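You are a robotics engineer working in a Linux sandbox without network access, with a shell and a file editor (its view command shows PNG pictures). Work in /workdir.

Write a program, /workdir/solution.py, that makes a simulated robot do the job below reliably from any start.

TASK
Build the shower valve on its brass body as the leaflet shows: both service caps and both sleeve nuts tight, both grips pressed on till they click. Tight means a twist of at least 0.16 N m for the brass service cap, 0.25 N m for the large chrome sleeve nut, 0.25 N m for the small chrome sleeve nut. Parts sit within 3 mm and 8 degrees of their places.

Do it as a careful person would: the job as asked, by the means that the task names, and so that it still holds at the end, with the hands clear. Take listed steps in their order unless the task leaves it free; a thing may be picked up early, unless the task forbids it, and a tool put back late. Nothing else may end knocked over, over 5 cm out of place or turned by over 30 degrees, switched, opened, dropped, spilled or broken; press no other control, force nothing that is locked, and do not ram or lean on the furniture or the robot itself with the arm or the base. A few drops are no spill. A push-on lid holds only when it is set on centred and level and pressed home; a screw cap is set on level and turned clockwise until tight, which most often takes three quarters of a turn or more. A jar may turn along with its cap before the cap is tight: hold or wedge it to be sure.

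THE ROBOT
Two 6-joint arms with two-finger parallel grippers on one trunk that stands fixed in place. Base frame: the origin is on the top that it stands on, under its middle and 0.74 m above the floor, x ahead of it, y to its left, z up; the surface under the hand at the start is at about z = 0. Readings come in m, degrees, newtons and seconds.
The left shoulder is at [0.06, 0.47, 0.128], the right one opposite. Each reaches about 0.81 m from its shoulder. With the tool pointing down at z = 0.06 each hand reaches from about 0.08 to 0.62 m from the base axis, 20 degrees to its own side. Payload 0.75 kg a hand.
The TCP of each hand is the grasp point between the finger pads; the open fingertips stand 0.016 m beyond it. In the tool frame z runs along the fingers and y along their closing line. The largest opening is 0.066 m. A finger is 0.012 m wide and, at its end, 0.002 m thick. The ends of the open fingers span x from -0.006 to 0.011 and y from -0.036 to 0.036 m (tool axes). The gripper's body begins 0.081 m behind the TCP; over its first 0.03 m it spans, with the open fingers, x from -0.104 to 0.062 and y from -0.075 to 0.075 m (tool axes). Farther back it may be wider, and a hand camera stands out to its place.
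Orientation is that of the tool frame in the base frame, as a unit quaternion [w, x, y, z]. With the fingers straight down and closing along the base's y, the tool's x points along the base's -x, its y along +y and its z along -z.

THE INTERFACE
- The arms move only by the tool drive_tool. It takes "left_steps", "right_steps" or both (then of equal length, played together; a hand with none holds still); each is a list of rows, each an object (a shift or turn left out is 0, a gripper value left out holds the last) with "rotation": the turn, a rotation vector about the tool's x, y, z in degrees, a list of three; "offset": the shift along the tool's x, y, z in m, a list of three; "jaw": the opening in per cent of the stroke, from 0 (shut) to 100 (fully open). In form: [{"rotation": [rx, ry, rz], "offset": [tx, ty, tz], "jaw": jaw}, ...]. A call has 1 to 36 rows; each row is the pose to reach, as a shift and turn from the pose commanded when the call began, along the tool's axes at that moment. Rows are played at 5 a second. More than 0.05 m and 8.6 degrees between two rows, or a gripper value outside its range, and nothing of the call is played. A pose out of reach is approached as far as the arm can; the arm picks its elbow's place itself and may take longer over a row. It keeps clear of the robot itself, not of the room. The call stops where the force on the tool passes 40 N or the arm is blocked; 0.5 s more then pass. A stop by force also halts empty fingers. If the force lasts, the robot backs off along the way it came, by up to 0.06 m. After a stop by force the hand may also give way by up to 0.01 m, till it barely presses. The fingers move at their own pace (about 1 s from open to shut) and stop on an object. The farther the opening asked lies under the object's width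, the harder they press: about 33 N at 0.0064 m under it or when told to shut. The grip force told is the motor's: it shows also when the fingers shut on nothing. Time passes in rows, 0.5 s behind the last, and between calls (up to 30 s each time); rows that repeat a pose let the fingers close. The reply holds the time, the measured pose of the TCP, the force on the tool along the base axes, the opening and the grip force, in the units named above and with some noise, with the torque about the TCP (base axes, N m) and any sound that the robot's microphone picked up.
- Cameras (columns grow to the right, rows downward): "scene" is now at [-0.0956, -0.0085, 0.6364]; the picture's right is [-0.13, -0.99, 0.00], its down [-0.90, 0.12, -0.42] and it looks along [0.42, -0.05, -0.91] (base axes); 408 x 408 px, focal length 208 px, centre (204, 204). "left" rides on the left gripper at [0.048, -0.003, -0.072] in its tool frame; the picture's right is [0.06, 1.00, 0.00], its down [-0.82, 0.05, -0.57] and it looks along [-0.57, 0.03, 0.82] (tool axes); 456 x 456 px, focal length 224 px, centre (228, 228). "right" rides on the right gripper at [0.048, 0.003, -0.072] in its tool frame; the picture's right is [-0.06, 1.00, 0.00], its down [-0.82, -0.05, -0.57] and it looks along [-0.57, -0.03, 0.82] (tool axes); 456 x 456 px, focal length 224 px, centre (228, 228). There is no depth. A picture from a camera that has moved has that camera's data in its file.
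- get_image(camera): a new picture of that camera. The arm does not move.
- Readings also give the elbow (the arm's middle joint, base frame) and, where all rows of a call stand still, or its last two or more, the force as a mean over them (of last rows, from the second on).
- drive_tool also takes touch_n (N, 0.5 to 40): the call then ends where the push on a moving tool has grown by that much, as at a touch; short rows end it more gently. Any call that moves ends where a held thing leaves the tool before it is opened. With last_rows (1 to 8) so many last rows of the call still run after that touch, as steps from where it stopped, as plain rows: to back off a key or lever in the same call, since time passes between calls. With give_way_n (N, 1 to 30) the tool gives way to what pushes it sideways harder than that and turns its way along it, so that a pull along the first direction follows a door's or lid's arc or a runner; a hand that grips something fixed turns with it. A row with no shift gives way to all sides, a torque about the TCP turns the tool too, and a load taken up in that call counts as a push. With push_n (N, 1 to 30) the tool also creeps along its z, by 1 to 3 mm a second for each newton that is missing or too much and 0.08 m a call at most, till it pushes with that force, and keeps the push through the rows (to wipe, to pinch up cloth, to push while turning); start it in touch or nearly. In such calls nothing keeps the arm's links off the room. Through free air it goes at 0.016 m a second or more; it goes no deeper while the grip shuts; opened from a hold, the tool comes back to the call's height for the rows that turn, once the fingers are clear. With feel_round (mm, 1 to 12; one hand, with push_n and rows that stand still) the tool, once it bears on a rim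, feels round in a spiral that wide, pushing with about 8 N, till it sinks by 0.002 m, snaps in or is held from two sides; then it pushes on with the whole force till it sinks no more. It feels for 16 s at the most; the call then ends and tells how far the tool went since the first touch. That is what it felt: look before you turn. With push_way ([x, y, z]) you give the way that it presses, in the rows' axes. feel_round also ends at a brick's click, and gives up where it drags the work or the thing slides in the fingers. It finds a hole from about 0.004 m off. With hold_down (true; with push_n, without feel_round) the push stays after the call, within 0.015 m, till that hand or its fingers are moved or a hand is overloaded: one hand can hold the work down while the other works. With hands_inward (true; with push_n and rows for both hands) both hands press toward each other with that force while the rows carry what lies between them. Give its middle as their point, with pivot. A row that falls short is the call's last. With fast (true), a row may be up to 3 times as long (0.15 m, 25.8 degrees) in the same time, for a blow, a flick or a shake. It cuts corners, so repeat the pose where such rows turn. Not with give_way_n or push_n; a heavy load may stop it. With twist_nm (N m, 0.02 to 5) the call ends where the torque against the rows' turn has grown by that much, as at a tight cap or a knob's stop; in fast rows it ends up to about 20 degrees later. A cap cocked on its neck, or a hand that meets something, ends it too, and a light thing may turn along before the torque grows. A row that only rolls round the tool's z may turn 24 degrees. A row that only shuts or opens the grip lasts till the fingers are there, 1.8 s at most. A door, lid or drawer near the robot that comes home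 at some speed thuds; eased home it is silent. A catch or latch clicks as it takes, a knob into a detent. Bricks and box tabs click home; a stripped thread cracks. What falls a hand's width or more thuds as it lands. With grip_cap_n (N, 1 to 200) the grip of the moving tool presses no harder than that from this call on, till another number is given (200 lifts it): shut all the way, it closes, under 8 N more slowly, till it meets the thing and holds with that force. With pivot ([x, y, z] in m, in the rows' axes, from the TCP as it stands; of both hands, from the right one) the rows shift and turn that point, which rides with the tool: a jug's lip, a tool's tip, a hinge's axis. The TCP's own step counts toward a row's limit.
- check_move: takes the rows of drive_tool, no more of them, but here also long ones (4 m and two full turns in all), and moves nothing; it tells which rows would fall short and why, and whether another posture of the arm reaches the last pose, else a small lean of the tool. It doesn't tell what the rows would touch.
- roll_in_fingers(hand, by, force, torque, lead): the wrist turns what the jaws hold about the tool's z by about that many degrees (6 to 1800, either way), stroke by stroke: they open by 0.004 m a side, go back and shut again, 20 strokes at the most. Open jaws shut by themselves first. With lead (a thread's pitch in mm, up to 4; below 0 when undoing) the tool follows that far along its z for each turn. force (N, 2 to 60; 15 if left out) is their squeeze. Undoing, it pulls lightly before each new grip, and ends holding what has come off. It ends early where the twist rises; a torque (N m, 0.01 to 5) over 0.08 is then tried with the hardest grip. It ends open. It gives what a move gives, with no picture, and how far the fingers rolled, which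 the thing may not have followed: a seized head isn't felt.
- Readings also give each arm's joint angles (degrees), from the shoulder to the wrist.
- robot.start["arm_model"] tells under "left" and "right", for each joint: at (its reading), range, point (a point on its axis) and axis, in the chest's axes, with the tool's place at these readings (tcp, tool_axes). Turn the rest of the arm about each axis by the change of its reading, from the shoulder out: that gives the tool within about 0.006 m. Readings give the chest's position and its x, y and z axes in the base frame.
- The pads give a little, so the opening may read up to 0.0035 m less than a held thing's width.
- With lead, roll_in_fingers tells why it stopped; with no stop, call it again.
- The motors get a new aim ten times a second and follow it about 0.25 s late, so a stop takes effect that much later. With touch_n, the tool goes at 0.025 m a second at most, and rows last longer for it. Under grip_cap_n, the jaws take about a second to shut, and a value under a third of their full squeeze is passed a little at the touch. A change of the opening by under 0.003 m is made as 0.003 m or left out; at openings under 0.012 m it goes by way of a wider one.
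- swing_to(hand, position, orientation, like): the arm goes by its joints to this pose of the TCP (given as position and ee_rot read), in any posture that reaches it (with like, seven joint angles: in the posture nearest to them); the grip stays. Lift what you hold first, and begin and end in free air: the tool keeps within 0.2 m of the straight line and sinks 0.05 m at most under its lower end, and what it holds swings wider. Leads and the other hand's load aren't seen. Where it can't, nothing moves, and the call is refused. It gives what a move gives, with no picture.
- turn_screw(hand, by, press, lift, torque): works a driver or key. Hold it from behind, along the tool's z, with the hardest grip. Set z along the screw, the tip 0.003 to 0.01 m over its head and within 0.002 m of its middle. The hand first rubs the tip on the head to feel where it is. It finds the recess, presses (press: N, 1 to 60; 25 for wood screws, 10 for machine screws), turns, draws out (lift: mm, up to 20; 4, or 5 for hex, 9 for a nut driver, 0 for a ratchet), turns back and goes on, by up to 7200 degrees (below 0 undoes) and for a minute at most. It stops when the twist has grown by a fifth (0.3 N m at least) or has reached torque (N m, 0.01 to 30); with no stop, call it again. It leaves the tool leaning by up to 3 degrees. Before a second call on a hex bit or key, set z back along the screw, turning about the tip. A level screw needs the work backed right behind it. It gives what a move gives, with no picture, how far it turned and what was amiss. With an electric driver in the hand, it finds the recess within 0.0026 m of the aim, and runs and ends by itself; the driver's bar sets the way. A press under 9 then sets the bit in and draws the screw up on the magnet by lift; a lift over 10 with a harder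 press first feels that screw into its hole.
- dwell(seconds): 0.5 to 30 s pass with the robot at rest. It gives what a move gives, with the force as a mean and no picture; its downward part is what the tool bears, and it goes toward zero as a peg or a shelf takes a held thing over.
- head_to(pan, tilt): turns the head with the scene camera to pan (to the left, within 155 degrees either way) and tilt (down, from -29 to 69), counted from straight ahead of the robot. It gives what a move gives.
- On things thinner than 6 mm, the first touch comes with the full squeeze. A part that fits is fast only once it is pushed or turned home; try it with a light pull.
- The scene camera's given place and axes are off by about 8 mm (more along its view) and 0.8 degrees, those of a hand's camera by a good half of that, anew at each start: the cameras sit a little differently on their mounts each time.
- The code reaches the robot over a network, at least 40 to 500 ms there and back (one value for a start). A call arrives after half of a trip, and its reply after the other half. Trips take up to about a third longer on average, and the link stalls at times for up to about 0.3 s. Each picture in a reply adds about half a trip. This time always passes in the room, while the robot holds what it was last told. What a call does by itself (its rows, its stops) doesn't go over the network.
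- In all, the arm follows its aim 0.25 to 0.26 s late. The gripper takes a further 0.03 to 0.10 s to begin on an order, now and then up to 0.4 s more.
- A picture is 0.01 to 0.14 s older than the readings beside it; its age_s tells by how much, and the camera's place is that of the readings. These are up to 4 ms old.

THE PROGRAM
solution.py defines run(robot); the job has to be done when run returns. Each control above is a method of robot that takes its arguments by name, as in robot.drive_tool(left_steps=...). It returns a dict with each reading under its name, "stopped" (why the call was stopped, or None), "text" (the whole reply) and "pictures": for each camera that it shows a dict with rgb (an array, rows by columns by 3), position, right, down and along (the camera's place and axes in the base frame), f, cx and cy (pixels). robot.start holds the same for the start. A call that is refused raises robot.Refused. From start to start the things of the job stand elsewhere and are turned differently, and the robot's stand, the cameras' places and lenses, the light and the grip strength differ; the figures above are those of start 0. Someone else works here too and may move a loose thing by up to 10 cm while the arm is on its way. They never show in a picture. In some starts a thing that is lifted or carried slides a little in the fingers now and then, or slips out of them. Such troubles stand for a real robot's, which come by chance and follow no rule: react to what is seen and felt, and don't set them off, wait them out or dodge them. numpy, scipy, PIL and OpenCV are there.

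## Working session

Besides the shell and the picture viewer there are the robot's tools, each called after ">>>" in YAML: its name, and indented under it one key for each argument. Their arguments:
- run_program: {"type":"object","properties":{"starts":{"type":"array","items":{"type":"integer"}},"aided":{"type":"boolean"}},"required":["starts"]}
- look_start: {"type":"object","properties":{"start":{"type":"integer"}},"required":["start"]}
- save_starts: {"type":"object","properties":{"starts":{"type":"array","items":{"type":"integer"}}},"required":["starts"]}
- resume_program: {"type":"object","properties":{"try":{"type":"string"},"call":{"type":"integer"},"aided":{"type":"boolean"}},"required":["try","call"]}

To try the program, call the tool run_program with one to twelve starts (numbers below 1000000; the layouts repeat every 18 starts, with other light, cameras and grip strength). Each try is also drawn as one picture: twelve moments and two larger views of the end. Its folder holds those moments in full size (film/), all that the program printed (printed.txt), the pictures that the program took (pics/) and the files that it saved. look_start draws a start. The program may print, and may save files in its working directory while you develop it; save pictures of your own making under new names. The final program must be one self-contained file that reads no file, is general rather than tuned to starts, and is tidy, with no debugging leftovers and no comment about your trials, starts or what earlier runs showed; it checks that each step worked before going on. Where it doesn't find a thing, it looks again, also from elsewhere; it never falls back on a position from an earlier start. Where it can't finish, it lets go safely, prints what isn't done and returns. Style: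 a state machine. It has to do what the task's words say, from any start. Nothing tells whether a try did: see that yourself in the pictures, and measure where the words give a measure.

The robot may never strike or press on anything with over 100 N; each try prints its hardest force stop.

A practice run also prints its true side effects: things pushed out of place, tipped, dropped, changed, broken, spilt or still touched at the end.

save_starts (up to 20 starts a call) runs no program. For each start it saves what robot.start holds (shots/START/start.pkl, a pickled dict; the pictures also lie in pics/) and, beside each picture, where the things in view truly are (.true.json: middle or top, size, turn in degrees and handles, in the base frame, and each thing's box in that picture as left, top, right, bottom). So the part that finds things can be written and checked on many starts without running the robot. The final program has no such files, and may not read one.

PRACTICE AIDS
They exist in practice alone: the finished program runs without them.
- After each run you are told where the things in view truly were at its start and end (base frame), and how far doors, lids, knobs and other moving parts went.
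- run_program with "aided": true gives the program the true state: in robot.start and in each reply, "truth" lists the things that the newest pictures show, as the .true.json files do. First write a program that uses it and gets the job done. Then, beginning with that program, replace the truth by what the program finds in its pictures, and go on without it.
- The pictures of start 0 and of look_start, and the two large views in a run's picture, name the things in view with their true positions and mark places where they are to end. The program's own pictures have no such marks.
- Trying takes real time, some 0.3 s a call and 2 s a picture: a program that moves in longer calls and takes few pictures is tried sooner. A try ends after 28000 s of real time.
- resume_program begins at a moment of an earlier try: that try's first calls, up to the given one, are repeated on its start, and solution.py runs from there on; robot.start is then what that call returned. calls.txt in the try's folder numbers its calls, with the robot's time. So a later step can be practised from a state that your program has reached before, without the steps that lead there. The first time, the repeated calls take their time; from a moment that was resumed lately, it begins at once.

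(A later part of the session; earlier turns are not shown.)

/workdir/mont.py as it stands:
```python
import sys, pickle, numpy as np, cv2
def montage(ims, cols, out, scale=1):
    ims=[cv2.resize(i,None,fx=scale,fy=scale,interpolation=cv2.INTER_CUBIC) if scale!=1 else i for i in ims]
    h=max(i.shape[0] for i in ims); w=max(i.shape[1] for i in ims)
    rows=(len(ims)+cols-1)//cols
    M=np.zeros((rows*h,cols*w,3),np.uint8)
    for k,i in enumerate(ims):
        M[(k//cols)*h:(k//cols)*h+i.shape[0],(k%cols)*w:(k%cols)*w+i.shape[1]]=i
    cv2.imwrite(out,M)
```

>>> run_program:
  starts: [100,103,109,110,111,112,113,114,115,116,117]
  aided: true

```text
start 100: the program ran to its end; ended at 1976 s after 1067 calls; force stops 0; side effects: none; picture: runs/028_start100/film.png
truly, at the start (base frame, m): mesh strainer middle [0.401, 0.241, 0.015], turned -83.0 degrees; green check valve middle [0.378, 0.094, 0.014], turned 98.0 degrees; thermostat cartridge middle [0.382, -0.251, 0.033], turned 7.0 degrees; flow cartridge middle [0.447, -0.187, 0.029], turned -175.0 degrees; red stop ring middle [0.453, 0.314, 0.005], turned 16.0 degrees; brass service cap middle [0.294, 0.278, 0.017], turned -107.0 degrees; brass service cap middle [0.307, 0.063, 0.017], turned 68.0 degrees; large chrome sleeve nut middle [0.324, -0.358, 0.011], turned -122.0 degrees; temperature grip middle [0.182, -0.103, 0.014], turned -161.0 degrees; small chrome sleeve nut middle [0.219, -0.286, 0.011], turned 91.0 degrees; flow grip middle [0.196, -0.351, 0.014], turned -130.0 degrees; check valve holder middle [0.22, 0.12, 0.007], turned -90.0 degrees; leaflet middle [0.6, -0.025, 0.133], turned -93.0 degrees
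truly, at the end (base frame, m): red stop ring middle [0.255, -0.099, 0.085], turned -68.0 degrees; brass service cap middle [0.255, -0.17, 0.069], turned 23.0 degrees; brass service cap middle [0.255, -0.03, 0.069], turned 62.0 degrees; large chrome sleeve nut middle [0.255, -0.1, 0.069], turned -107.0 degrees; temperature grip middle [0.255, -0.1, 0.104], turned -127.0 degrees; small chrome sleeve nut middle [0.34, -0.1, 0.065], turned 96.0 degrees; flow grip middle [0.34, -0.1, 0.096], turned -119.0 degrees; check valve holder middle [0.22, 0.12, 0.007], turned -90.0 degrees
grasp (strainer): it is not where it was
carry (check valve): forced drop
service cap: tight with 0.36 N m after 1094 degrees
put_down (service cap): forced drop
service cap: tight with 0.34 N m after 1093 degrees
carry (large nut): forced drop
grasp (large nut): the fingers are 5 mm off
large nut: tight with 0.73 N m after 1081 degrees
small nut: tight with 0.53 N m after 1077 degrees
carry (temperature grip): forced drop
The valve is built.
left 0 t 1975.8 calls 1067 pics 174 cpu 135

start 103: the program ran to its end; ended at 2155 s after 1063 calls; force stops 0; side effects: none; picture: runs/028_start103/film.png
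truly, at the start (base frame, m): mesh strainer middle [0.353, -0.005, 0.015], turned 2.0 degrees; green check valve middle [0.362, 0.106, 0.014], turned 107.0 degrees; thermostat cartridge middle [0.296, -0.243, 0.033], turned -12.0 degrees; flow cartridge middle [0.338, -0.429, 0.029], turned -36.0 degrees; red stop ring middle [0.386, 0.167, 0.005], turned 146.0 degrees; brass service cap middle [0.276, 0.112, 0.017], turned 46.0 degrees; brass service cap middle [0.163, 0.311, 0.017], turned -26.0 degrees; large chrome sleeve nut middle [0.187, -0.241, 0.011], turned 178.0 degrees; temperature grip middle [0.074, -0.093, 0.014], turned 158.0 degrees; small chrome sleeve nut middle [0.219, -0.336, 0.011], turned 160.0 degrees; flow grip middle [0.369, -0.146, 0.014], turned 160.0 degrees; check valve holder middle [0.188, 0.153, 0.007], turned -99.0 degrees; leaflet middle [0.555, -0.073, 0.133], turned -93.0 degrees
truly, at the end (base frame, m): thermostat cartridge middle [0.205, -0.05, 0.076], turned 10.0 degrees; flow cartridge middle [0.29, -0.05, 0.072], turned 20.0 degrees; red stop ring middle [0.205, -0.051, 0.085], turned 123.0 degrees; brass service cap middle [0.205, 0.02, 0.069], turned 41.0 degrees; brass service cap middle [0.205, -0.12, 0.069], turned 40.0 degrees; large chrome sleeve nut middle [0.205, -0.05, 0.069], turned 175.0 degrees; temperature grip middle [0.205, -0.05, 0.104], turned 118.0 degrees; small chrome sleeve nut middle [0.29, -0.05, 0.065], turned 179.0 degrees; flow grip middle [0.29, -0.05, 0.096], turned -147.0 degrees; check valve holder middle [0.189, 0.153, 0.007], turned -99.0 degrees
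carry (check valve): forced drop
grasp (check valve): the fingers are 7 mm off
grasp (check valve): the fingers are 6 mm off
service cap: tight with 0.37 N m after 1081 degrees
put_down (service cap): forced drop
STOP 980.1 stopped in row 29 (right hand): the held thing left the tool; the comm
put_down (service cap): the right hand was stopped: stopped in row 29 (right hand): the held thing left the tool; the commanded pose is now the measured one
STOP 1033.8 stopped in row 1 (right hand): the held thing left the tool; the comma
carry (service cap): the right hand was stopped: stopped in row 1 (right hand): the held thing left the tool; the commanded pose is now the measured one
service cap: tight with 0.37 N m after 1087 degrees
carry (large nut): forced drop
large nut: tight with 0.60 N m after 1088 degrees
small nut: tight with 0.53 N m after 1092 degrees
carry (temperature grip): forced drop
STOP 1964.8 stopped in row 8 (right hand): the held thing left the tool; the comma
grasp (temperature grip): the right hand was stopped: stopped in row 8 (right hand): the held thing left the tool; the commanded pose is now the measured one
STOP 2019.3 stopped in row 7 (right hand): the held thing left the tool; the comma
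grasp (temperature grip): the right hand was stopped: stopped in row 7 (right hand): the held thing left the tool; the commanded pose is now the measured one
The valve is built.
left 0 t 2155.3 calls 1063 pics 187 cpu 141

start 109: the program ran to its end; ended at 1794 s after 971 calls; force stops 0; side effects: none; picture: runs/028_start109/film.png
truly, at the start (base frame, m): mesh strainer middle [0.35, 0.331, 0.015], turned -165.0 degrees; green check valve middle [0.449, 0.327, 0.014], turned -89.0 degrees; mesh strainer middle [0.397, 0.325, 0.015], turned 117.0 degrees; green check valve middle [0.338, 0.254, 0.014], turned -116.0 degrees; thermostat cartridge middle [0.368, -0.144, 0.033], turned 9.0 degrees; flow cartridge middle [0.129, -0.099, 0.029], turned 126.0 degrees; red stop ring middle [0.177, 0.155, 0.005], turned 14.0 degrees; brass service cap middle [0.147, 0.339, 0.017], turned 14.0 degrees; brass service cap middle [0.484, 0.178, 0.017], turned 87.0 degrees; large chrome sleeve nut middle [0.474, -0.096, 0.011], turned 127.0 degrees; temperature grip middle [0.375, -0.26, 0.014], turned -107.0 degrees; small chrome sleeve nut middle [0.192, 0.085, 0.011], turned 38.0 degrees; flow grip middle [0.39, -0.381, 0.014], turned -178.0 degrees; check valve holder middle [0.27, 0.27, 0.007], turned -90.0 degrees; leaflet middle [0.645, 0.026, 0.133], turned -87.0 degrees
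truly, at the end (base frame, m): brass service cap middle [0.305, -0.02, 0.069], turned 38.0 degrees; brass service cap middle [0.305, 0.12, 0.069], turned 83.0 degrees; large chrome sleeve nut middle [0.305, 0.05, 0.069], turned 169.0 degrees; temperature grip middle [0.305, 0.05, 0.104], turned -120.0 degrees; small chrome sleeve nut middle [0.39, 0.05, 0.065], turned 62.0 degrees; flow grip middle [0.39, 0.05, 0.096], turned -137.0 degrees; check valve holder middle [0.27, 0.27, 0.007], turned -90.0 degrees
carry (check valve): forced drop
service cap: tight with 0.34 N m after 1074 degrees
carry (service cap): forced drop
service cap: tight with 0.35 N m after 1086 degrees
press (flow cartridge): it is not home, and stands 17.9 mm above its seat
carry (large nut): forced drop
large nut: tight with 0.49 N m after 1100 degrees
small nut: tight with 0.36 N m after 1096 degrees
carry (temperature grip): forced drop
The valve is built.
left 0 t 1794.0 calls 971 pics 148 cpu 109

start 110: the program ran to its end; ended at 2383 s after 1226 calls; force stops 0; side effects: none; picture: runs/028_start110/film.png
truly, at the start (base frame, m): mesh strainer middle [0.438, 0.126, 0.015], turned -104.0 degrees; green check valve middle [0.239, 0.133, 0.014], turned -54.0 degrees; mesh strainer middle [0.164, 0.151, 0.015], turned -87.0 degrees; green check valve middle [0.325, 0.417, 0.014], turned 136.0 degrees; thermostat cartridge middle [0.426, 0.055, 0.033], turned -178.0 degrees; flow cartridge middle [0.183, -0.332, 0.029], turned -46.0 degrees; red stop ring middle [0.315, 0.231, 0.005], turned 26.0 degrees; brass service cap middle [0.142, 0.272, 0.017], turned 62.0 degrees; brass service cap middle [0.474, 0.225, 0.017], turned -39.0 degrees; large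 chrome sleeve nut middle [0.3, -0.186, 0.011], turned -146.0 degrees; temperature grip middle [0.451, -0.306, 0.014], turned 159.0 degrees; small chrome sleeve nut middle [0.357, -0.309, 0.011], turned 145.0 degrees; flow grip middle [0.293, -0.387, 0.014], turned 9.0 degrees; check valve holder middle [0.22, 0.22, 0.007], turned -90.0 degrees; leaflet middle [0.605, -0.076, 0.133], turned -91.0 degrees
truly, at the end (base frame, m): thermostat cartridge middle [0.255, 0.0, 0.076], turned 165.0 degrees; flow cartridge middle [0.34, 0.0, 0.072], turned 108.0 degrees; red stop ring middle [0.255, 0.0, 0.085], turned 4.0 degrees; brass service cap middle [0.255, 0.07, 0.069], turned 78.0 degrees; brass service cap middle [0.255, -0.07, 0.069], turned -117.0 degrees; large chrome sleeve nut middle [0.255, 0.0, 0.069], turned -130.0 degrees; temperature grip middle [0.255, 0.0, 0.104], turned -157.0 degrees; small chrome sleeve nut middle [0.34, 0.0, 0.065], turned 178.0 degrees; flow grip middle [0.34, 0.0, 0.096], turned 47.0 degrees; check valve holder middle [0.22, 0.22, 0.007], turned -90.0 degrees
grasp (strainer): it is not where it was
carry (strainer): forced drop
carry (service cap): forced drop
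service cap: tight with 0.35 N m after 1081 degrees
set_on (service cap): it caught on the rim
set_on (service cap): it caught on the rim
set_on (service cap): it caught on the rim
set_on (service cap): it caught on the rim
STOP 1262.5 stopped in row 5 (right hand): the held thing left the tool; the comma
put_down (service cap): the right hand was stopped: stopped in row 5 (right hand): the held thing left the tool; the commanded pose is now the measured one
service cap: tight with 0.33 N m after 1078 degrees
carry (flow cartridge): forced drop
flow cartridge: it is not on its port
large nut: tight with 0.48 N m after 1091 degrees
small nut: tight with 0.49 N m after 1092 degrees
carry (stop ring): forced drop
The valve is built.
left 0 t 2383.3 calls 1226 pics 197 cpu 164

start 111: the program ran to its end; ended at 1877 s after 975 calls; force stops 0; side effects: none; picture: runs/028_start111/film.png
truly, at the start (base frame, m): mesh strainer middle [0.266, 0.436, 0.015], turned 21.0 degrees; green check valve middle [0.427, 0.215, 0.014], turned -24.0 degrees; mesh strainer middle [0.333, 0.421, 0.015], turned 155.0 degrees; thermostat cartridge middle [0.368, -0.237, 0.033], turned -137.0 degrees; flow cartridge middle [0.468, -0.006, 0.029], turned -154.0 degrees; red stop ring middle [0.536, 0.331, 0.005], turned -124.0 degrees; brass service cap middle [0.392, 0.418, 0.017], turned 58.0 degrees; brass service cap middle [0.482, 0.212, 0.017], turned -23.0 degrees; large chrome sleeve nut middle [0.111, -0.237, 0.011], turned -93.0 degrees; temperature grip middle [0.376, -0.168, 0.014], turned -180.0 degrees; small chrome sleeve nut middle [0.236, -0.283, 0.011], turned -103.0 degrees; flow grip middle [0.523, -0.321, 0.014], turned 34.0 degrees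; check valve holder middle [0.27, 0.27, 0.007], turned -90.0 degrees; leaflet middle [0.626, 0.03, 0.133], turned -90.0 degrees
truly, at the end (base frame, m): red stop ring middle [0.305, 0.05, 0.085], turned -174.0 degrees; brass service cap middle [0.305, 0.12, 0.069], turned -5.0 degrees; brass service cap middle [0.305, -0.02, 0.069], turned -49.0 degrees; large chrome sleeve nut middle [0.305, 0.05, 0.069], turned -110.0 degrees; temperature grip middle [0.305, 0.05, 0.104], turned 138.0 degrees; small chrome sleeve nut middle [0.39, 0.05, 0.065], turned -48.0 degrees; flow grip middle [0.39, 0.05, 0.096], turned 157.0 degrees; check valve holder middle [0.27, 0.27, 0.007], turned -90.0 degrees
carry (strainer): forced drop
carry (check valve): forced drop
approach (service cap): it is not where it was
service cap: tight with 0.35 N m after 1073 degrees
service cap: tight with 0.33 N m after 1082 degrees
carry (thermostat cartridge): forced drop
large nut: tight with 0.49 N m after 1108 degrees
carry (small nut): forced drop
small nut: tight with 0.56 N m after 1086 degrees
carry (flow grip): forced drop
The valve is built.
left 0 t 1876.8 calls 975 pics 171 cpu 134

start 112: the program ran to its end; ended at 2433 s after 1103 calls; force stops 0; side effects: none; picture: runs/028_start112/film.png
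truly, at the start (base frame, m): mesh strainer middle [0.506, 0.209, 0.015], turned -163.0 degrees; green check valve middle [0.238, 0.087, 0.014], turned 47.0 degrees; mesh strainer middle [0.51, 0.01, 0.015], turned 142.0 degrees; green check valve middle [0.336, 0.326, 0.014], turned 170.0 degrees; thermostat cartridge middle [0.155, -0.346, 0.033], turned 174.0 degrees; flow cartridge middle [0.327, -0.093, 0.029], turned -62.0 degrees; red stop ring middle [0.583, 0.343, 0.005], turned -2.0 degrees; brass service cap middle [0.132, 0.143, 0.017], turned 37.0 degrees; brass service cap middle [0.463, 0.199, 0.017], turned -173.0 degrees; large chrome sleeve nut middle [0.31, -0.174, 0.011], turned -45.0 degrees; temperature grip middle [0.415, -0.116, 0.014], turned -126.0 degrees; small chrome sleeve nut middle [0.487, -0.301, 0.011], turned -112.0 degrees; flow grip middle [0.092, 0.003, 0.014], turned -29.0 degrees; check valve holder middle [0.27, 0.27, 0.007], turned -90.0 degrees; leaflet middle [0.659, 0.018, 0.133], turned -90.0 degrees
truly, at the end (base frame, m): red stop ring middle [0.306, 0.049, 0.085], turned -45.0 degrees; brass service cap middle [0.305, -0.02, 0.069], turned 52.0 degrees; brass service cap middle [0.305, 0.12, 0.069], turned -163.0 degrees; large chrome sleeve nut middle [0.305, 0.05, 0.069], turned 17.0 degrees; temperature grip middle [0.305, 0.05, 0.104], turned -36.0 degrees; small chrome sleeve nut middle [0.39, 0.05, 0.065], turned -73.0 degrees; flow grip middle [0.39, 0.05, 0.096], turned 127.0 degrees; check valve holder middle [0.27, 0.27, 0.007], turned -90.0 degrees
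carry (check valve): forced drop
service cap: tight with 0.34 N m after 1077 degrees
carry (service cap): forced drop
service cap: tight with 0.33 N m after 1072 degrees
grasp (large nut): it is not where it was
carry (large nut): forced drop
large nut: tight with 0.48 N m after 1104 degrees
small nut: tight with 0.49 N m after 1081 degrees
carry (temperature grip): forced drop
The valve is built.
left 0 t 2432.9 calls 1103 pics 194 cpu 153

start 113: the program ran to its end; ended at 1776 s after 945 calls; force stops 0; side effects: none; picture: runs/028_start113/film.png
truly, at the start (base frame, m): mesh strainer middle [-0.001, 0.153, 0.015], turned 56.0 degrees; green check valve middle [0.384, 0.269, 0.014], turned 156.0 degrees; mesh strainer middle [0.477, 0.274, 0.015], turned 112.0 degrees; green check valve middle [0.365, 0.225, 0.014], turned -34.0 degrees; thermostat cartridge middle [0.085, 0.048, 0.033], turned -85.0 degrees; flow cartridge middle [0.363, 0.018, 0.029], turned 47.0 degrees; red stop ring middle [0.182, 0.356, 0.005], turned -61.0 degrees; brass service cap middle [0.065, 0.253, 0.017], turned 126.0 degrees; brass service cap middle [0.228, 0.157, 0.017], turned -20.0 degrees; large chrome sleeve nut middle [0.356, -0.395, 0.011], turned -26.0 degrees; temperature grip middle [0.341, -0.182, 0.014], turned 29.0 degrees; small chrome sleeve nut middle [0.174, -0.199, 0.011], turned -55.0 degrees; flow grip middle [0.255, -0.3, 0.014], turned -86.0 degrees; leaflet middle [0.542, 0.02, 0.133], turned -90.0 degrees; check valve holder middle [0.17, 0.22, 0.007], turned -90.0 degrees
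truly, at the end (base frame, m): thermostat cartridge middle [0.205, 0.0, 0.076], turned -53.0 degrees; flow cartridge middle [0.29, 0.0, 0.072], turned 135.0 degrees; red stop ring middle [0.205, 0.0, 0.085], turned -75.0 degrees; brass service cap middle [0.205, 0.07, 0.069], turned 154.0 degrees; brass service cap middle [0.205, -0.07, 0.069], turned -1.0 degrees; large chrome sleeve nut middle [0.205, 0.0, 0.069], turned 23.0 degrees; temperature grip middle [0.205, 0.0, 0.104], turned 49.0 degrees; small chrome sleeve nut middle [0.29, 0.0, 0.065], turned -90.0 degrees; flow grip middle [0.29, 0.0, 0.096], turned -73.0 degrees; check valve holder middle [0.17, 0.22, 0.007], turned -90.0 degrees
carry (strainer): forced drop
carry (service cap): forced drop
service cap: it is not on its port
service cap: tight with 0.41 N m after 1078 degrees
service cap: tight with 0.41 N m after 1075 degrees
carry (flow cartridge): forced drop
choose (flow cartridge): no hand can take it
large nut: tight with 0.63 N m after 1082 degrees
small nut: tight with 0.48 N m after 1125 degrees
carry (stop ring): forced drop
The valve is built.
left 0 t 1776.0 calls 945 pics 160 cpu 126

start 114: the program ran to its end; ended at 2233 s after 1123 calls; force stops 0; side effects: none; picture: runs/028_start114/film.png
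truly, at the start (base frame, m): mesh strainer middle [0.39, 0.271, 0.015], turned 72.0 degrees; green check valve middle [0.333, 0.43, 0.014], turned 49.0 degrees; mesh strainer middle [0.189, 0.211, 0.015], turned -117.0 degrees; green check valve middle [0.331, 0.247, 0.014], turned 176.0 degrees; thermostat cartridge middle [0.229, -0.215, 0.033], turned -171.0 degrees; flow cartridge middle [0.387, -0.134, 0.029], turned 175.0 degrees; red stop ring middle [0.344, -0.073, 0.005], turned -111.0 degrees; brass service cap middle [0.28, 0.42, 0.017], turned 12.0 degrees; brass service cap middle [0.478, 0.458, 0.017], turned -36.0 degrees; large chrome sleeve nut middle [0.358, -0.342, 0.011], turned 121.0 degrees; temperature grip middle [0.391, -0.21, 0.014], turned -45.0 degrees; small chrome sleeve nut middle [0.045, -0.096, 0.011], turned -51.0 degrees; flow grip middle [0.203, -0.368, 0.014], turned 88.0 degrees; leaflet middle [0.582, 0.059, 0.133], turned -89.0 degrees; check valve holder middle [0.22, 0.32, 0.007], turned -90.0 degrees
truly, at the end (base frame, m): red stop ring middle [0.255, 0.099, 0.085], turned -99.0 degrees; brass service cap middle [0.255, 0.17, 0.069], turned -35.0 degrees; brass service cap middle [0.255, 0.03, 0.069], turned -104.0 degrees; large chrome sleeve nut middle [0.255, 0.1, 0.069], turned -160.0 degrees; temperature grip middle [0.255, 0.1, 0.104], turned 17.0 degrees; small chrome sleeve nut middle [0.34, 0.1, 0.065], turned -176.0 degrees; flow grip middle [0.34, 0.1, 0.096], turned 23.0 degrees; check valve holder middle [0.22, 0.32, 0.007], turned -90.0 degrees
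carry (strainer): forced drop
carry (check valve): forced drop
service cap: tight with 0.42 N m after 1100 degrees
service cap: tight with 0.36 N m after 1070 degrees
put_down (thermostat cartridge): forced drop
large nut: tight with 0.54 N m after 1100 degrees
carry (small nut): forced drop
small nut: tight with 0.52 N m after 1249 degrees
grasp (stop ring): the fingers are 5 mm off
put_down (flow grip): forced drop
The valve is built.
left 0 t 2232.9 calls 1123 pics 185 cpu 138

start 115: the program ran to its end; ended at 2096 s after 1055 calls; force stops 0; side effects: none; picture: runs/028_start115/film.png
truly, at the start (base frame, m): mesh strainer middle [0.195, 0.056, 0.015], turned -109.0 degrees; mesh strainer middle [0.517, 0.419, 0.015], turned 14.0 degrees; green check valve middle [0.32, 0.339, 0.014], turned -103.0 degrees; thermostat cartridge middle [0.41, -0.277, 0.033], turned 138.0 degrees; flow cartridge middle [0.201, -0.339, 0.029], turned 151.0 degrees; red stop ring middle [0.471, 0.003, 0.005], turned -92.0 degrees; brass service cap middle [0.416, 0.338, 0.017], turned -95.0 degrees; brass service cap middle [0.355, 0.238, 0.017], turned -163.0 degrees; large chrome sleeve nut middle [0.279, -0.117, 0.011], turned -154.0 degrees; temperature grip middle [0.352, -0.162, 0.014], turned -179.0 degrees; small chrome sleeve nut middle [0.179, -0.188, 0.011], turned 101.0 degrees; flow grip middle [0.552, -0.387, 0.014], turned 3.0 degrees; check valve holder middle [0.27, 0.27, 0.007], turned -90.0 degrees; leaflet middle [0.649, 0.05, 0.133], turned -90.0 degrees
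truly, at the end (base frame, m): brass service cap middle [0.305, 0.12, 0.069], turned -127.0 degrees; brass service cap middle [0.305, -0.02, 0.069], turned -113.0 degrees; large chrome sleeve nut middle [0.305, 0.05, 0.069], turned -156.0 degrees; temperature grip middle [0.305, 0.05, 0.104], turned 40.0 degrees; small chrome sleeve nut middle [0.39, 0.05, 0.065], turned 100.0 degrees; flow grip middle [0.39, 0.05, 0.096], turned 33.0 degrees; check valve holder middle [0.269, 0.27, 0.007], turned -91.0 degrees
carry (check valve): forced drop
service cap: tight with 0.33 N m after 1071 degrees
carry (service cap): forced drop
service cap: tight with 0.34 N m after 1085 degrees
carry (large nut): forced drop
large nut: tight with 0.55 N m after 1094 degrees
small nut: tight with 0.50 N m after 1087 degrees
grasp (stop ring): it is not where it was
grasp (stop ring): it is not where it was
carry (temperature grip): forced drop
The valve is built.
left 0 t 2095.8 calls 1055 pics 181 cpu 137

start 116: the program ran to its end; ended at 2637 s after 1211 calls; force stops 0; side effects: none; picture: runs/028_start116/film.png
truly, at the start (base frame, m): green check valve middle [0.469, 0.104, 0.014], turned 113.0 degrees; mesh strainer middle [0.449, 0.577, 0.015], turned -2.0 degrees; green check valve middle [0.312, -0.027, 0.014], turned -70.0 degrees; thermostat cartridge middle [0.166, -0.146, 0.033], turned 84.0 degrees; flow cartridge middle [0.306, -0.353, 0.029], turned -154.0 degrees; red stop ring middle [0.393, 0.317, 0.005], turned 160.0 degrees; brass service cap middle [0.29, 0.516, 0.017], turned -167.0 degrees; brass service cap middle [0.487, 0.508, 0.017], turned 140.0 degrees; large chrome sleeve nut middle [0.25, -0.067, 0.011], turned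 83.0 degrees; temperature grip middle [0.485, -0.006, 0.014], turned -33.0 degrees; small chrome sleeve nut middle [0.378, -0.07, 0.011], turned -116.0 degrees; flow grip middle [0.338, -0.22, 0.014], turned 42.0 degrees; check valve holder middle [0.27, 0.37, 0.007], turned -90.0 degrees; leaflet middle [0.655, 0.121, 0.133], turned -92.0 degrees
truly, at the end (base frame, m): red stop ring middle [0.306, 0.15, 0.085], turned -69.0 degrees; brass service cap middle [0.305, 0.08, 0.069], turned -9.0 degrees; brass service cap middle [0.305, 0.22, 0.069], turned 106.0 degrees; large chrome sleeve nut middle [0.305, 0.15, 0.069], turned 94.0 degrees; temperature grip middle [0.305, 0.15, 0.104], turned -35.0 degrees; small chrome sleeve nut middle [0.39, 0.15, 0.065], turned -95.0 degrees; flow grip middle [0.39, 0.15, 0.096], turned 123.0 degrees; check valve holder middle [0.27, 0.37, 0.007], turned -90.0 degrees
carry (strainer): forced drop
search (strainer): it was not found
SHORT 363.1 : row 2 (row 2: the arm would meet the robot's body; short by 0.013 m and 3.0 degrees)
right_position: [0.3046
carry (service cap): forced drop
service cap: tight with 0.33 N m after 1089 degrees
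SHORT 950.6 : row 1 (row 1: the arm would meet the robot's body; short by 0.005 m and 0.0 degrees)
right_position: [0.3045
SHORT 951.6 : row 1 (row 1: the arm would meet the robot's body; short by 0.023 m and 2.0 degrees)
right_position: [0.3045
grasp (service cap): the fingers are 18 mm off
service cap: tight with 0.33 N m after 1073 degrees
put_down (flow cartridge): forced drop
grasp (large nut): the fingers are 5 mm off
large nut: tight with 0.50 N m after 1094 degrees
small nut: tight with 0.48 N m after 1081 degrees
carry (stop ring): forced drop
approach (flow grip): it is not where it was
The valve is built.
left 0 t 2636.9 calls 1211 pics 215 cpu 167

start 117: the program ran to its end; ended at 2404 s after 1017 calls; force stops 0; side effects: none; picture: runs/028_start117/film.png
truly, at the start (base frame, m): mesh strainer middle [0.352, 0.505, 0.015], turned -28.0 degrees; green check valve middle [0.394, 0.365, 0.014], turned -40.0 degrees; mesh strainer middle [0.21, 0.338, 0.015], turned 153.0 degrees; green check valve middle [0.219, 0.258, 0.014], turned 64.0 degrees; thermostat cartridge middle [0.134, -0.169, 0.033], turned -65.0 degrees; flow cartridge middle [0.478, -0.002, 0.029], turned -167.0 degrees; red stop ring middle [0.369, 0.22, 0.005], turned 152.0 degrees; brass service cap middle [0.149, 0.207, 0.017], turned -1.0 degrees; brass service cap middle [0.438, 0.243, 0.017], turned 35.0 degrees; large chrome sleeve nut middle [0.443, -0.303, 0.011], turned -149.0 degrees; temperature grip middle [0.205, -0.414, 0.014], turned 50.0 degrees; small chrome sleeve nut middle [0.138, -0.303, 0.011], turned 51.0 degrees; flow grip middle [0.413, -0.151, 0.014], turned -92.0 degrees; check valve holder middle [0.27, 0.27, 0.007], turned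 -90.0 degrees; leaflet middle [0.646, 0.075, 0.133], turned -90.0 degrees
truly, at the end (base frame, m): brass service cap middle [0.305, 0.12, 0.069], turned 33.0 degrees; brass service cap middle [0.305, -0.02, 0.069], turned 7.0 degrees; large chrome sleeve nut middle [0.305, 0.05, 0.069], turned -116.0 degrees; temperature grip middle [0.305, 0.05, 0.104], turned 133.0 degrees; small chrome sleeve nut middle [0.39, 0.05, 0.065], turned 89.0 degrees; flow grip middle [0.39, 0.05, 0.096], turned -88.0 degrees; check valve holder middle [0.27, 0.27, 0.007], turned -90.0 degrees
carry (strainer): forced drop
carry (check valve): forced drop
service cap: tight with 0.36 N m after 1093 degrees
service cap: tight with 0.33 N m after 1086 degrees
carry (thermostat cartridge): forced drop
large nut: tight with 0.56 N m after 1086 degrees
put_down (small nut): forced drop
small nut: tight with 0.33 N m after 1097 degrees
carry (flow grip): forced drop
The valve is built.
left 0 t 2403.3 calls 1017 pics 164 cpu 127
```

```bash
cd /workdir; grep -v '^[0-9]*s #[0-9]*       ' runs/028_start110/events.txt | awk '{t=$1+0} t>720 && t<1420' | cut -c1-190
```

```text
779s #384 next_step service cap left
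779s #384 choose service cap left
784s #386    truth [0.48, 0.14, 0.017] tilt 180 foot 0.00 yaw -117.00
790s #388    truth [0.48, 0.14, 0.017] tilt 180 foot 0.00 yaw -117.00
794s #390    truth [0.48, 0.14, 0.017] tilt 180 foot 0.00 yaw -117.00
799s #392    truth [0.48, 0.14, 0.017] tilt 180 foot 0.00 yaw -117.00
804s #394    truth [0.48, 0.14, 0.017] tilt 180 foot 0.00 yaw -117.00
804s #394 choose service cap left
804s #394 approach service cap left tilt 16 w31 way 0->0 at [478. 145.  17.] b0.61 r 0.53 relay False
817s #396 grasp service cap left
825s #402    truth [0.48, 0.14, 0.017] tilt 180 foot 0.00 yaw -117.00
829s #404 carry service cap left
833s #405 set_on service cap left
833s #406    truth [0.255, -0.067, 0.117] tilt 180 foot 100.00 yaw -146.00 inhand [ 0.  -0.5  0.1] tilt 0.1
870s #432 !! it caught on the rim
870s #432 recover service cap left
872s #433 put_down service cap left
892s #445 choose service cap left
896s #447    truth [0.141, 0.001, 0.017] tilt 180 foot 0.00 yaw -156.00
902s #449    truth [0.141, 0.001, 0.017] tilt 180 foot 0.00 yaw -156.00
909s #451    truth [0.255, 0.07, 0.069] tilt 0 foot 52.00 yaw 78.00
914s #453    truth [0.255, 0.07, 0.069] tilt 0 foot 52.00 yaw 78.00
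914s #453 choose service cap left
914s #453 approach service cap right tilt 0 w31 way 0->0 at [142.   1.  17.] b0.61 r 0.48 relay False
933s #456 grasp service cap right
942s #462    truth [0.141, 0.001, 0.017] tilt 180 foot 0.00 yaw -156.00
946s #464 carry service cap right
949s #465 set_on service cap right
949s #466    truth [0.252, -0.071, 0.115] tilt 180 foot 98.00 yaw -176.00 inhand [ 0.7 -0.2 -0. ] tilt 0.3
987s #493 !! it caught on the rim
987s #493 recover service cap right
990s #494 put_down service cap right
1016s #510 choose service cap right
1019s #512    truth [0.408, -0.43, 0.017] tilt 180 foot 0.00 yaw 144.00
1025s #514    truth [0.408, -0.43, 0.017] tilt 180 foot 0.00 yaw 144.00
1030s #516    truth [0.408, -0.43, 0.017] tilt 180 foot 0.00 yaw 144.00
1034s #518    truth [0.408, -0.43, 0.017] tilt 180 foot 0.00 yaw 144.00
1039s #520    truth [0.408, -0.43, 0.017] tilt 180 foot 0.00 yaw 144.00
1039s #520 choose service cap right
1039s #520 approach service cap right tilt 0 w31 way 0->0 at [ 413. -425.   17.] b0.58 r 0.36 relay False
1050s #522 grasp service cap right
1058s #528    truth [0.408, -0.43, 0.017] tilt 180 foot 0.00 yaw 144.00
1062s #530 carry service cap right
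1066s #531 set_on service cap right
1066s #532    truth [0.252, -0.071, 0.117] tilt 180 foot 100.00 yaw -162.00 inhand [ 1.9  0.4 -1.4] tilt 0.3
1126s #574 !! it caught on the rim
1126s #574 recover service cap right
1128s #575 put_down service cap right
1153s #590 choose service cap right
1156s #592    truth [0.407, -0.429, 0.017] tilt 180 foot 0.00 yaw 144.00
1162s #594    truth [0.407, -0.429, 0.017] tilt 180 foot 0.00 yaw 144.00
1167s #596    truth [0.407, -0.429, 0.017] tilt 180 foot 0.00 yaw 144.00
1172s #598    truth [0.407, -0.429, 0.017] tilt 180 foot 0.00 yaw 144.00
1176s #600    truth [0.407, -0.429, 0.017] tilt 180 foot 0.00 yaw 144.00
1176s #600 choose service cap right
1176s #600 approach service cap right tilt 0 w31 way 0->0 at [ 412. -424.   17.] b0.61 r 0.35 relay False
1186s #602 grasp service cap right
1195s #608    truth [0.407, -0.429, 0.017] tilt 180 foot 0.00 yaw 144.00
1199s #610 carry service cap right
1203s #611 set_on service cap right
1203s #612    truth [0.252, -0.073, 0.114] tilt 180 foot 97.00 yaw -165.00 inhand [2.5 0.1 1.5] tilt 0.2
1253s #647 !! it caught on the rim
1253s #647 recover service cap right
1255s #648 put_down service cap right
1262s #650 !! the right hand was stopped: stopped in row 5 (right hand): the held thing left the tool; the commanded pose is now the measured one
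1262s #650 recover service cap right
1266s #652 search service cap right
1268s #654    truth [0.363, -0.421, 0.016] tilt 90 foot -5.00 yaw 77.00
1274s #656    truth [0.363, -0.421, 0.016] tilt 90 foot -5.00 yaw 77.00
1279s #658    truth [0.363, -0.421, 0.016] tilt 90 foot -5.00 yaw 77.00
1284s #660    truth [0.363, -0.421, 0.016] tilt 90 foot -5.00 yaw 77.00
1289s #662    truth [0.363, -0.421, 0.016] tilt 90 foot -5.00 yaw 77.00
1289s #662 choose service cap right
1289s #662 approach service cap right tilt 50 w31 way 1->0 at [ 368. -417.   15.] b0.63 r 0.31 relay True
1299s #664 grasp service cap right
1308s #670    truth [0.363, -0.421, 0.016] tilt 90 foot -5.00 yaw 77.00
1312s #672 put_down service cap right
1336s #684 choose service cap right
1343s #686    truth [0.41, -0.404, 0.017] tilt 0 foot 0.00 yaw -170.00
1349s #688    truth [0.41, -0.404, 0.017] tilt 0 foot 0.00 yaw -170.00
1354s #690    truth [0.41, -0.404, 0.017] tilt 0 foot 0.00 yaw -170.00
1359s #692    truth [0.41, -0.404, 0.017] tilt 0 foot 0.00 yaw -170.00
1363s #694    truth [0.41, -0.404, 0.017] tilt 0 foot 0.00 yaw -170.00
1363s #694 choose service cap right
1363s #694 approach service cap right tilt 0 w31 way 0->0 at [ 415. -399.   17.] b0.77 r 0.36 relay False
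1374s #696 grasp service cap right
1382s #702    truth [0.41, -0.404, 0.017] tilt 0 foot 0.00 yaw -170.00
1386s #704 carry service cap right
1390s #705 set_on service cap right
1390s #706    truth [0.255, -0.072, 0.115] tilt 1 foot 98.00 yaw -121.00 inhand [ 0.7  0.4 -1.5] tilt 0.5
1410s #720 inspect service cap right
1410s #721    truth [0.255, -0.07, 0.073] tilt 0 foot 57.00 yaw -126.00
1410s #721 tighten service cap right
1416s #723    truth [0.255, -0.07, 0.073] tilt 0 foot 57.00 yaw -126.00
```

```bash
cd /workdir; cat cv.py; cat t38.py; cat lib.py; python3 cv.py "028_start110,service cap,780,830" 0.03 5 6 12 | tail -3
```

```text
# crops around a named thing (truth) : RUN name t0 t1 [half scale cols]
from lib import *
ims=[]
for spec in sys.argv[1].split(';'):
    run,name,a,b=spec.split(','); D=load(f'runs/{run}/log.pkl')
    for e in D['log']:
        if float(a)<=e['t']<=float(b):
            for t in e['truth'] or []:
                if name in t['name']:
                    p=big(e['pic']); c=np.array(t['centre']); px=p.project(c); d=norm(c-p.camera[:3,3])
                    if p.shows(px,10) and d<0.45 and (c-p.camera[:3,3])@p.camera[:3,2]>0.03:
                        h=int(sys.argv[2]); im,f=crop(p,c,h,int(sys.argv[3])); im=np.ascontiguousarray(cv2.convertScaleAbs(im,alpha=1.2)[::-1,::-1]); cv2.putText(im,f"{e['t']:.0f} {e['side'][0]} {d:.2f}",(3,12),0,0.4,(0,255,255)); ims.append(im)
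montage(ims[:int(sys.argv[5]) if len(sys.argv)>5 else 24],int(sys.argv[4]),'v/cv.png')
# replay of every five-view study: take_in + refine against the truth
from t36 import *
for run in sorted(glob.glob('runs/'+sys.argv[1])):
    j=first_job(run); W=gauge(j.scene.body); seen=[]
    for E,nxt in studies(run):
        if len(E)<4 or (len(sys.argv)>2 and not float(sys.argv[2])<E[0]['t']<float(sys.argv[3])): continue
        k=KINDS[E[0]['kind']]; ps=[big(e['pic']) for e in E]; place=np.mean([p.camera[:3,3] for p in ps],0)*[1,1,0]
        T=[t for e in E for t in e['truth'] if kind_of(t) is k and norm((apply(W,t['centre'])-place)[:2])<0.06 and t['centre'][2]<0.05]
        if not T: continue
        c=apply(W,T[0]['centre'])
        if sum(norm(q-c)<0.01 for q in seen)>0: continue
        seen.append(c); sc=fresh(j); t0=time.time(); sc.take_in(ps,k); out=[]
        for part in sc.loose:
            if part.kind is k and norm((part.middle-c)[:2])<0.05:
                b=part.belief; sc.refine(ps,part); ax=part.pose[:3,2]
                out.append(f"b{b:.2f}->{part.belief:.2f} tilt{np.degrees(np.arccos(ax[2])):4.0f} yaw{np.degrees(np.arctan2(ax[1],ax[0])):5.0f} off{((part.middle-c)/MM).round()}")
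        if T[0]['tilt']>5 or len(out)!=1 or 'tilt   0' not in out[0]: print(run[-3:],f"{E[0]['t']:5.0f} {k.name[:10]:10} true t{T[0]['tilt']:3} y{T[0]['yaw']:5.0f} |",' | '.join(out),f'{time.time()-t0:.0f}s')
import glob,sys
from mont import montage
for f in sorted(glob.glob('/workdir/src/[a-z]_*.py')): exec(compile(open(f).read(),f,'exec'))
exec(open('/workdir/src/dev_base.py').read())
def bgr(p): 
    r=p['rgb'] if isinstance(p,dict) else p.rgb
    return np.ascontiguousarray(np.clip(r,0,255).astype(np.uint8)[...,::-1])
def crop(p,point,half,scale,camera=None):
    c=p.project(np.array(point,float),camera); 
    M=np.array([[scale,0,(half-c[0])*scale],[0,scale,(half-c[1])*scale]])
    im=cv2.warpAffine(bgr(p),M,(2*half*scale,2*half*scale),flags=cv2.INTER_CUBIC)
    return im,(lambda px:np.asarray(px)@M[:,:2].T+M[:,2])
def dots(im,px,col=(0,255,255),r=1):
    for q in np.asarray(px).reshape(-1,2):
        if np.isfinite(q).all() and abs(q).max()<1e4: cv2.circle(im,(int(q[0]*16),int(q[1]*16)),int(r*16),col,-1,cv2.LINE_AA,4)
def show_fit(p,kind,part,half=60,scale=4,flip=True,found=True):
    im,f=crop(p,apply(part,[0,0,kind.height/2]),half,scale)
    im=cv2.convertScaleAbs(im,alpha=1.3)
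    pts,px,nn,cc=part_edges(p,Part(kind,part)); dots(im,f(px),(0,255,255),1)
    if found: e=find_edges(p,Part(kind,part),2); dots(im,f(e[1][e[3]]),(255,0,255),1)
    return np.ascontiguousarray(im[::-1,::-1]) if flip else im
class FakeRobot:
    def __init__(s,n): s.start=pickle.load(open(f'/workdir/shots/{n}/start.pkl','rb'))Traceback (most recent call last):
  File "/workdir/cv.py", line 12, in <module>
    h=int(sys.argv[2]); im,f=crop(p,c,h,int(sys.argv[3])); im=np.ascontiguousarray(cv2.convertScaleAbs(im,alpha=1.2)[::-1,::-1]); cv2.putText(im,f"{e['t']:.0f} {e['side'][0]} {d:.2f}",(3,12),0,0.4,(0,255,255)); ims.append(im)
ValueError: invalid literal for int() with base 10: '0.03'
```

```bash
cd /workdir; python3 cv.py "028_start110,service cap,780,830;028_start110,service cap,1019,1060;028_start110,service cap,1343,1384" 32 4 6 24 | tail -3; cat t36.py
```

```text
# flip test on every five-view study in the logs
from t22 import *
def studies(run):
    D=load(run+'/log.pkl'); L=D['log']; i=0
    while i<len(L):
        if L[i]['tag'] in('choose','search'):
            j=i
            while j<len(L) and j<i+5 and L[j]['tag']==L[i]['tag']: j+=1
            yield L[i:j],(L[j] if j<len(L) else None); i=j
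        else: i+=1
if __name__=='__main__':
  for run in sorted(glob.glob('runs/'+sys.argv[1])):
    j=first_job(run); sc=fresh(j); W=gauge(sc.body); seen=[]
    for E,nxt in studies(run):
        if nxt is None or nxt['tag']!='approach' or len(E)<4: continue
        k=KINDS[nxt['kind']]; part=Part(k,nxt['part'])
        T=[t for e in E for t in e['truth'] if kind_of(t) is k and norm(apply(W,t['centre'])-part.middle)<0.015]
        ps=[big(e['pic']) for e in E]; ps=[p for p in ps if norm(p.camera[:3,3]-part.middle)<0.3 and resemblance(p,part) is not None]
        if not T or len(ps)<3 or (part.way==0 and T[0]['tilt']<5): continue
        if sum(norm(c-part.middle)<0.01 for c in seen)>1: continue
        seen.append(part.middle)
        out=[]
        for h in (part,part.flipped()):
            h=Part(k,fit_part(ps,h,TABLE_SIGMA,(6,4,3,2),1.5)); S=[examine(p,h,SHIFT_SIGMA) for p in ps]
            ax=h.pose[:3,2]; out.append(f"yaw{np.degrees(np.arctan2(ax[1],ax[0])):5.0f} m{np.mean([s.score for s in S]):.2f} f{np.mean([right_way_round(p,s) for p,s in zip(ps,S)]):5.2f}")
        print(run[-3:],f"{E[0]['t']:5.0f} {k.name[:10]:10} w{part.way} true t{T[0]['tilt']:3} y{T[0]['yaw']:5.0f} |",' | '.join(out))
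```

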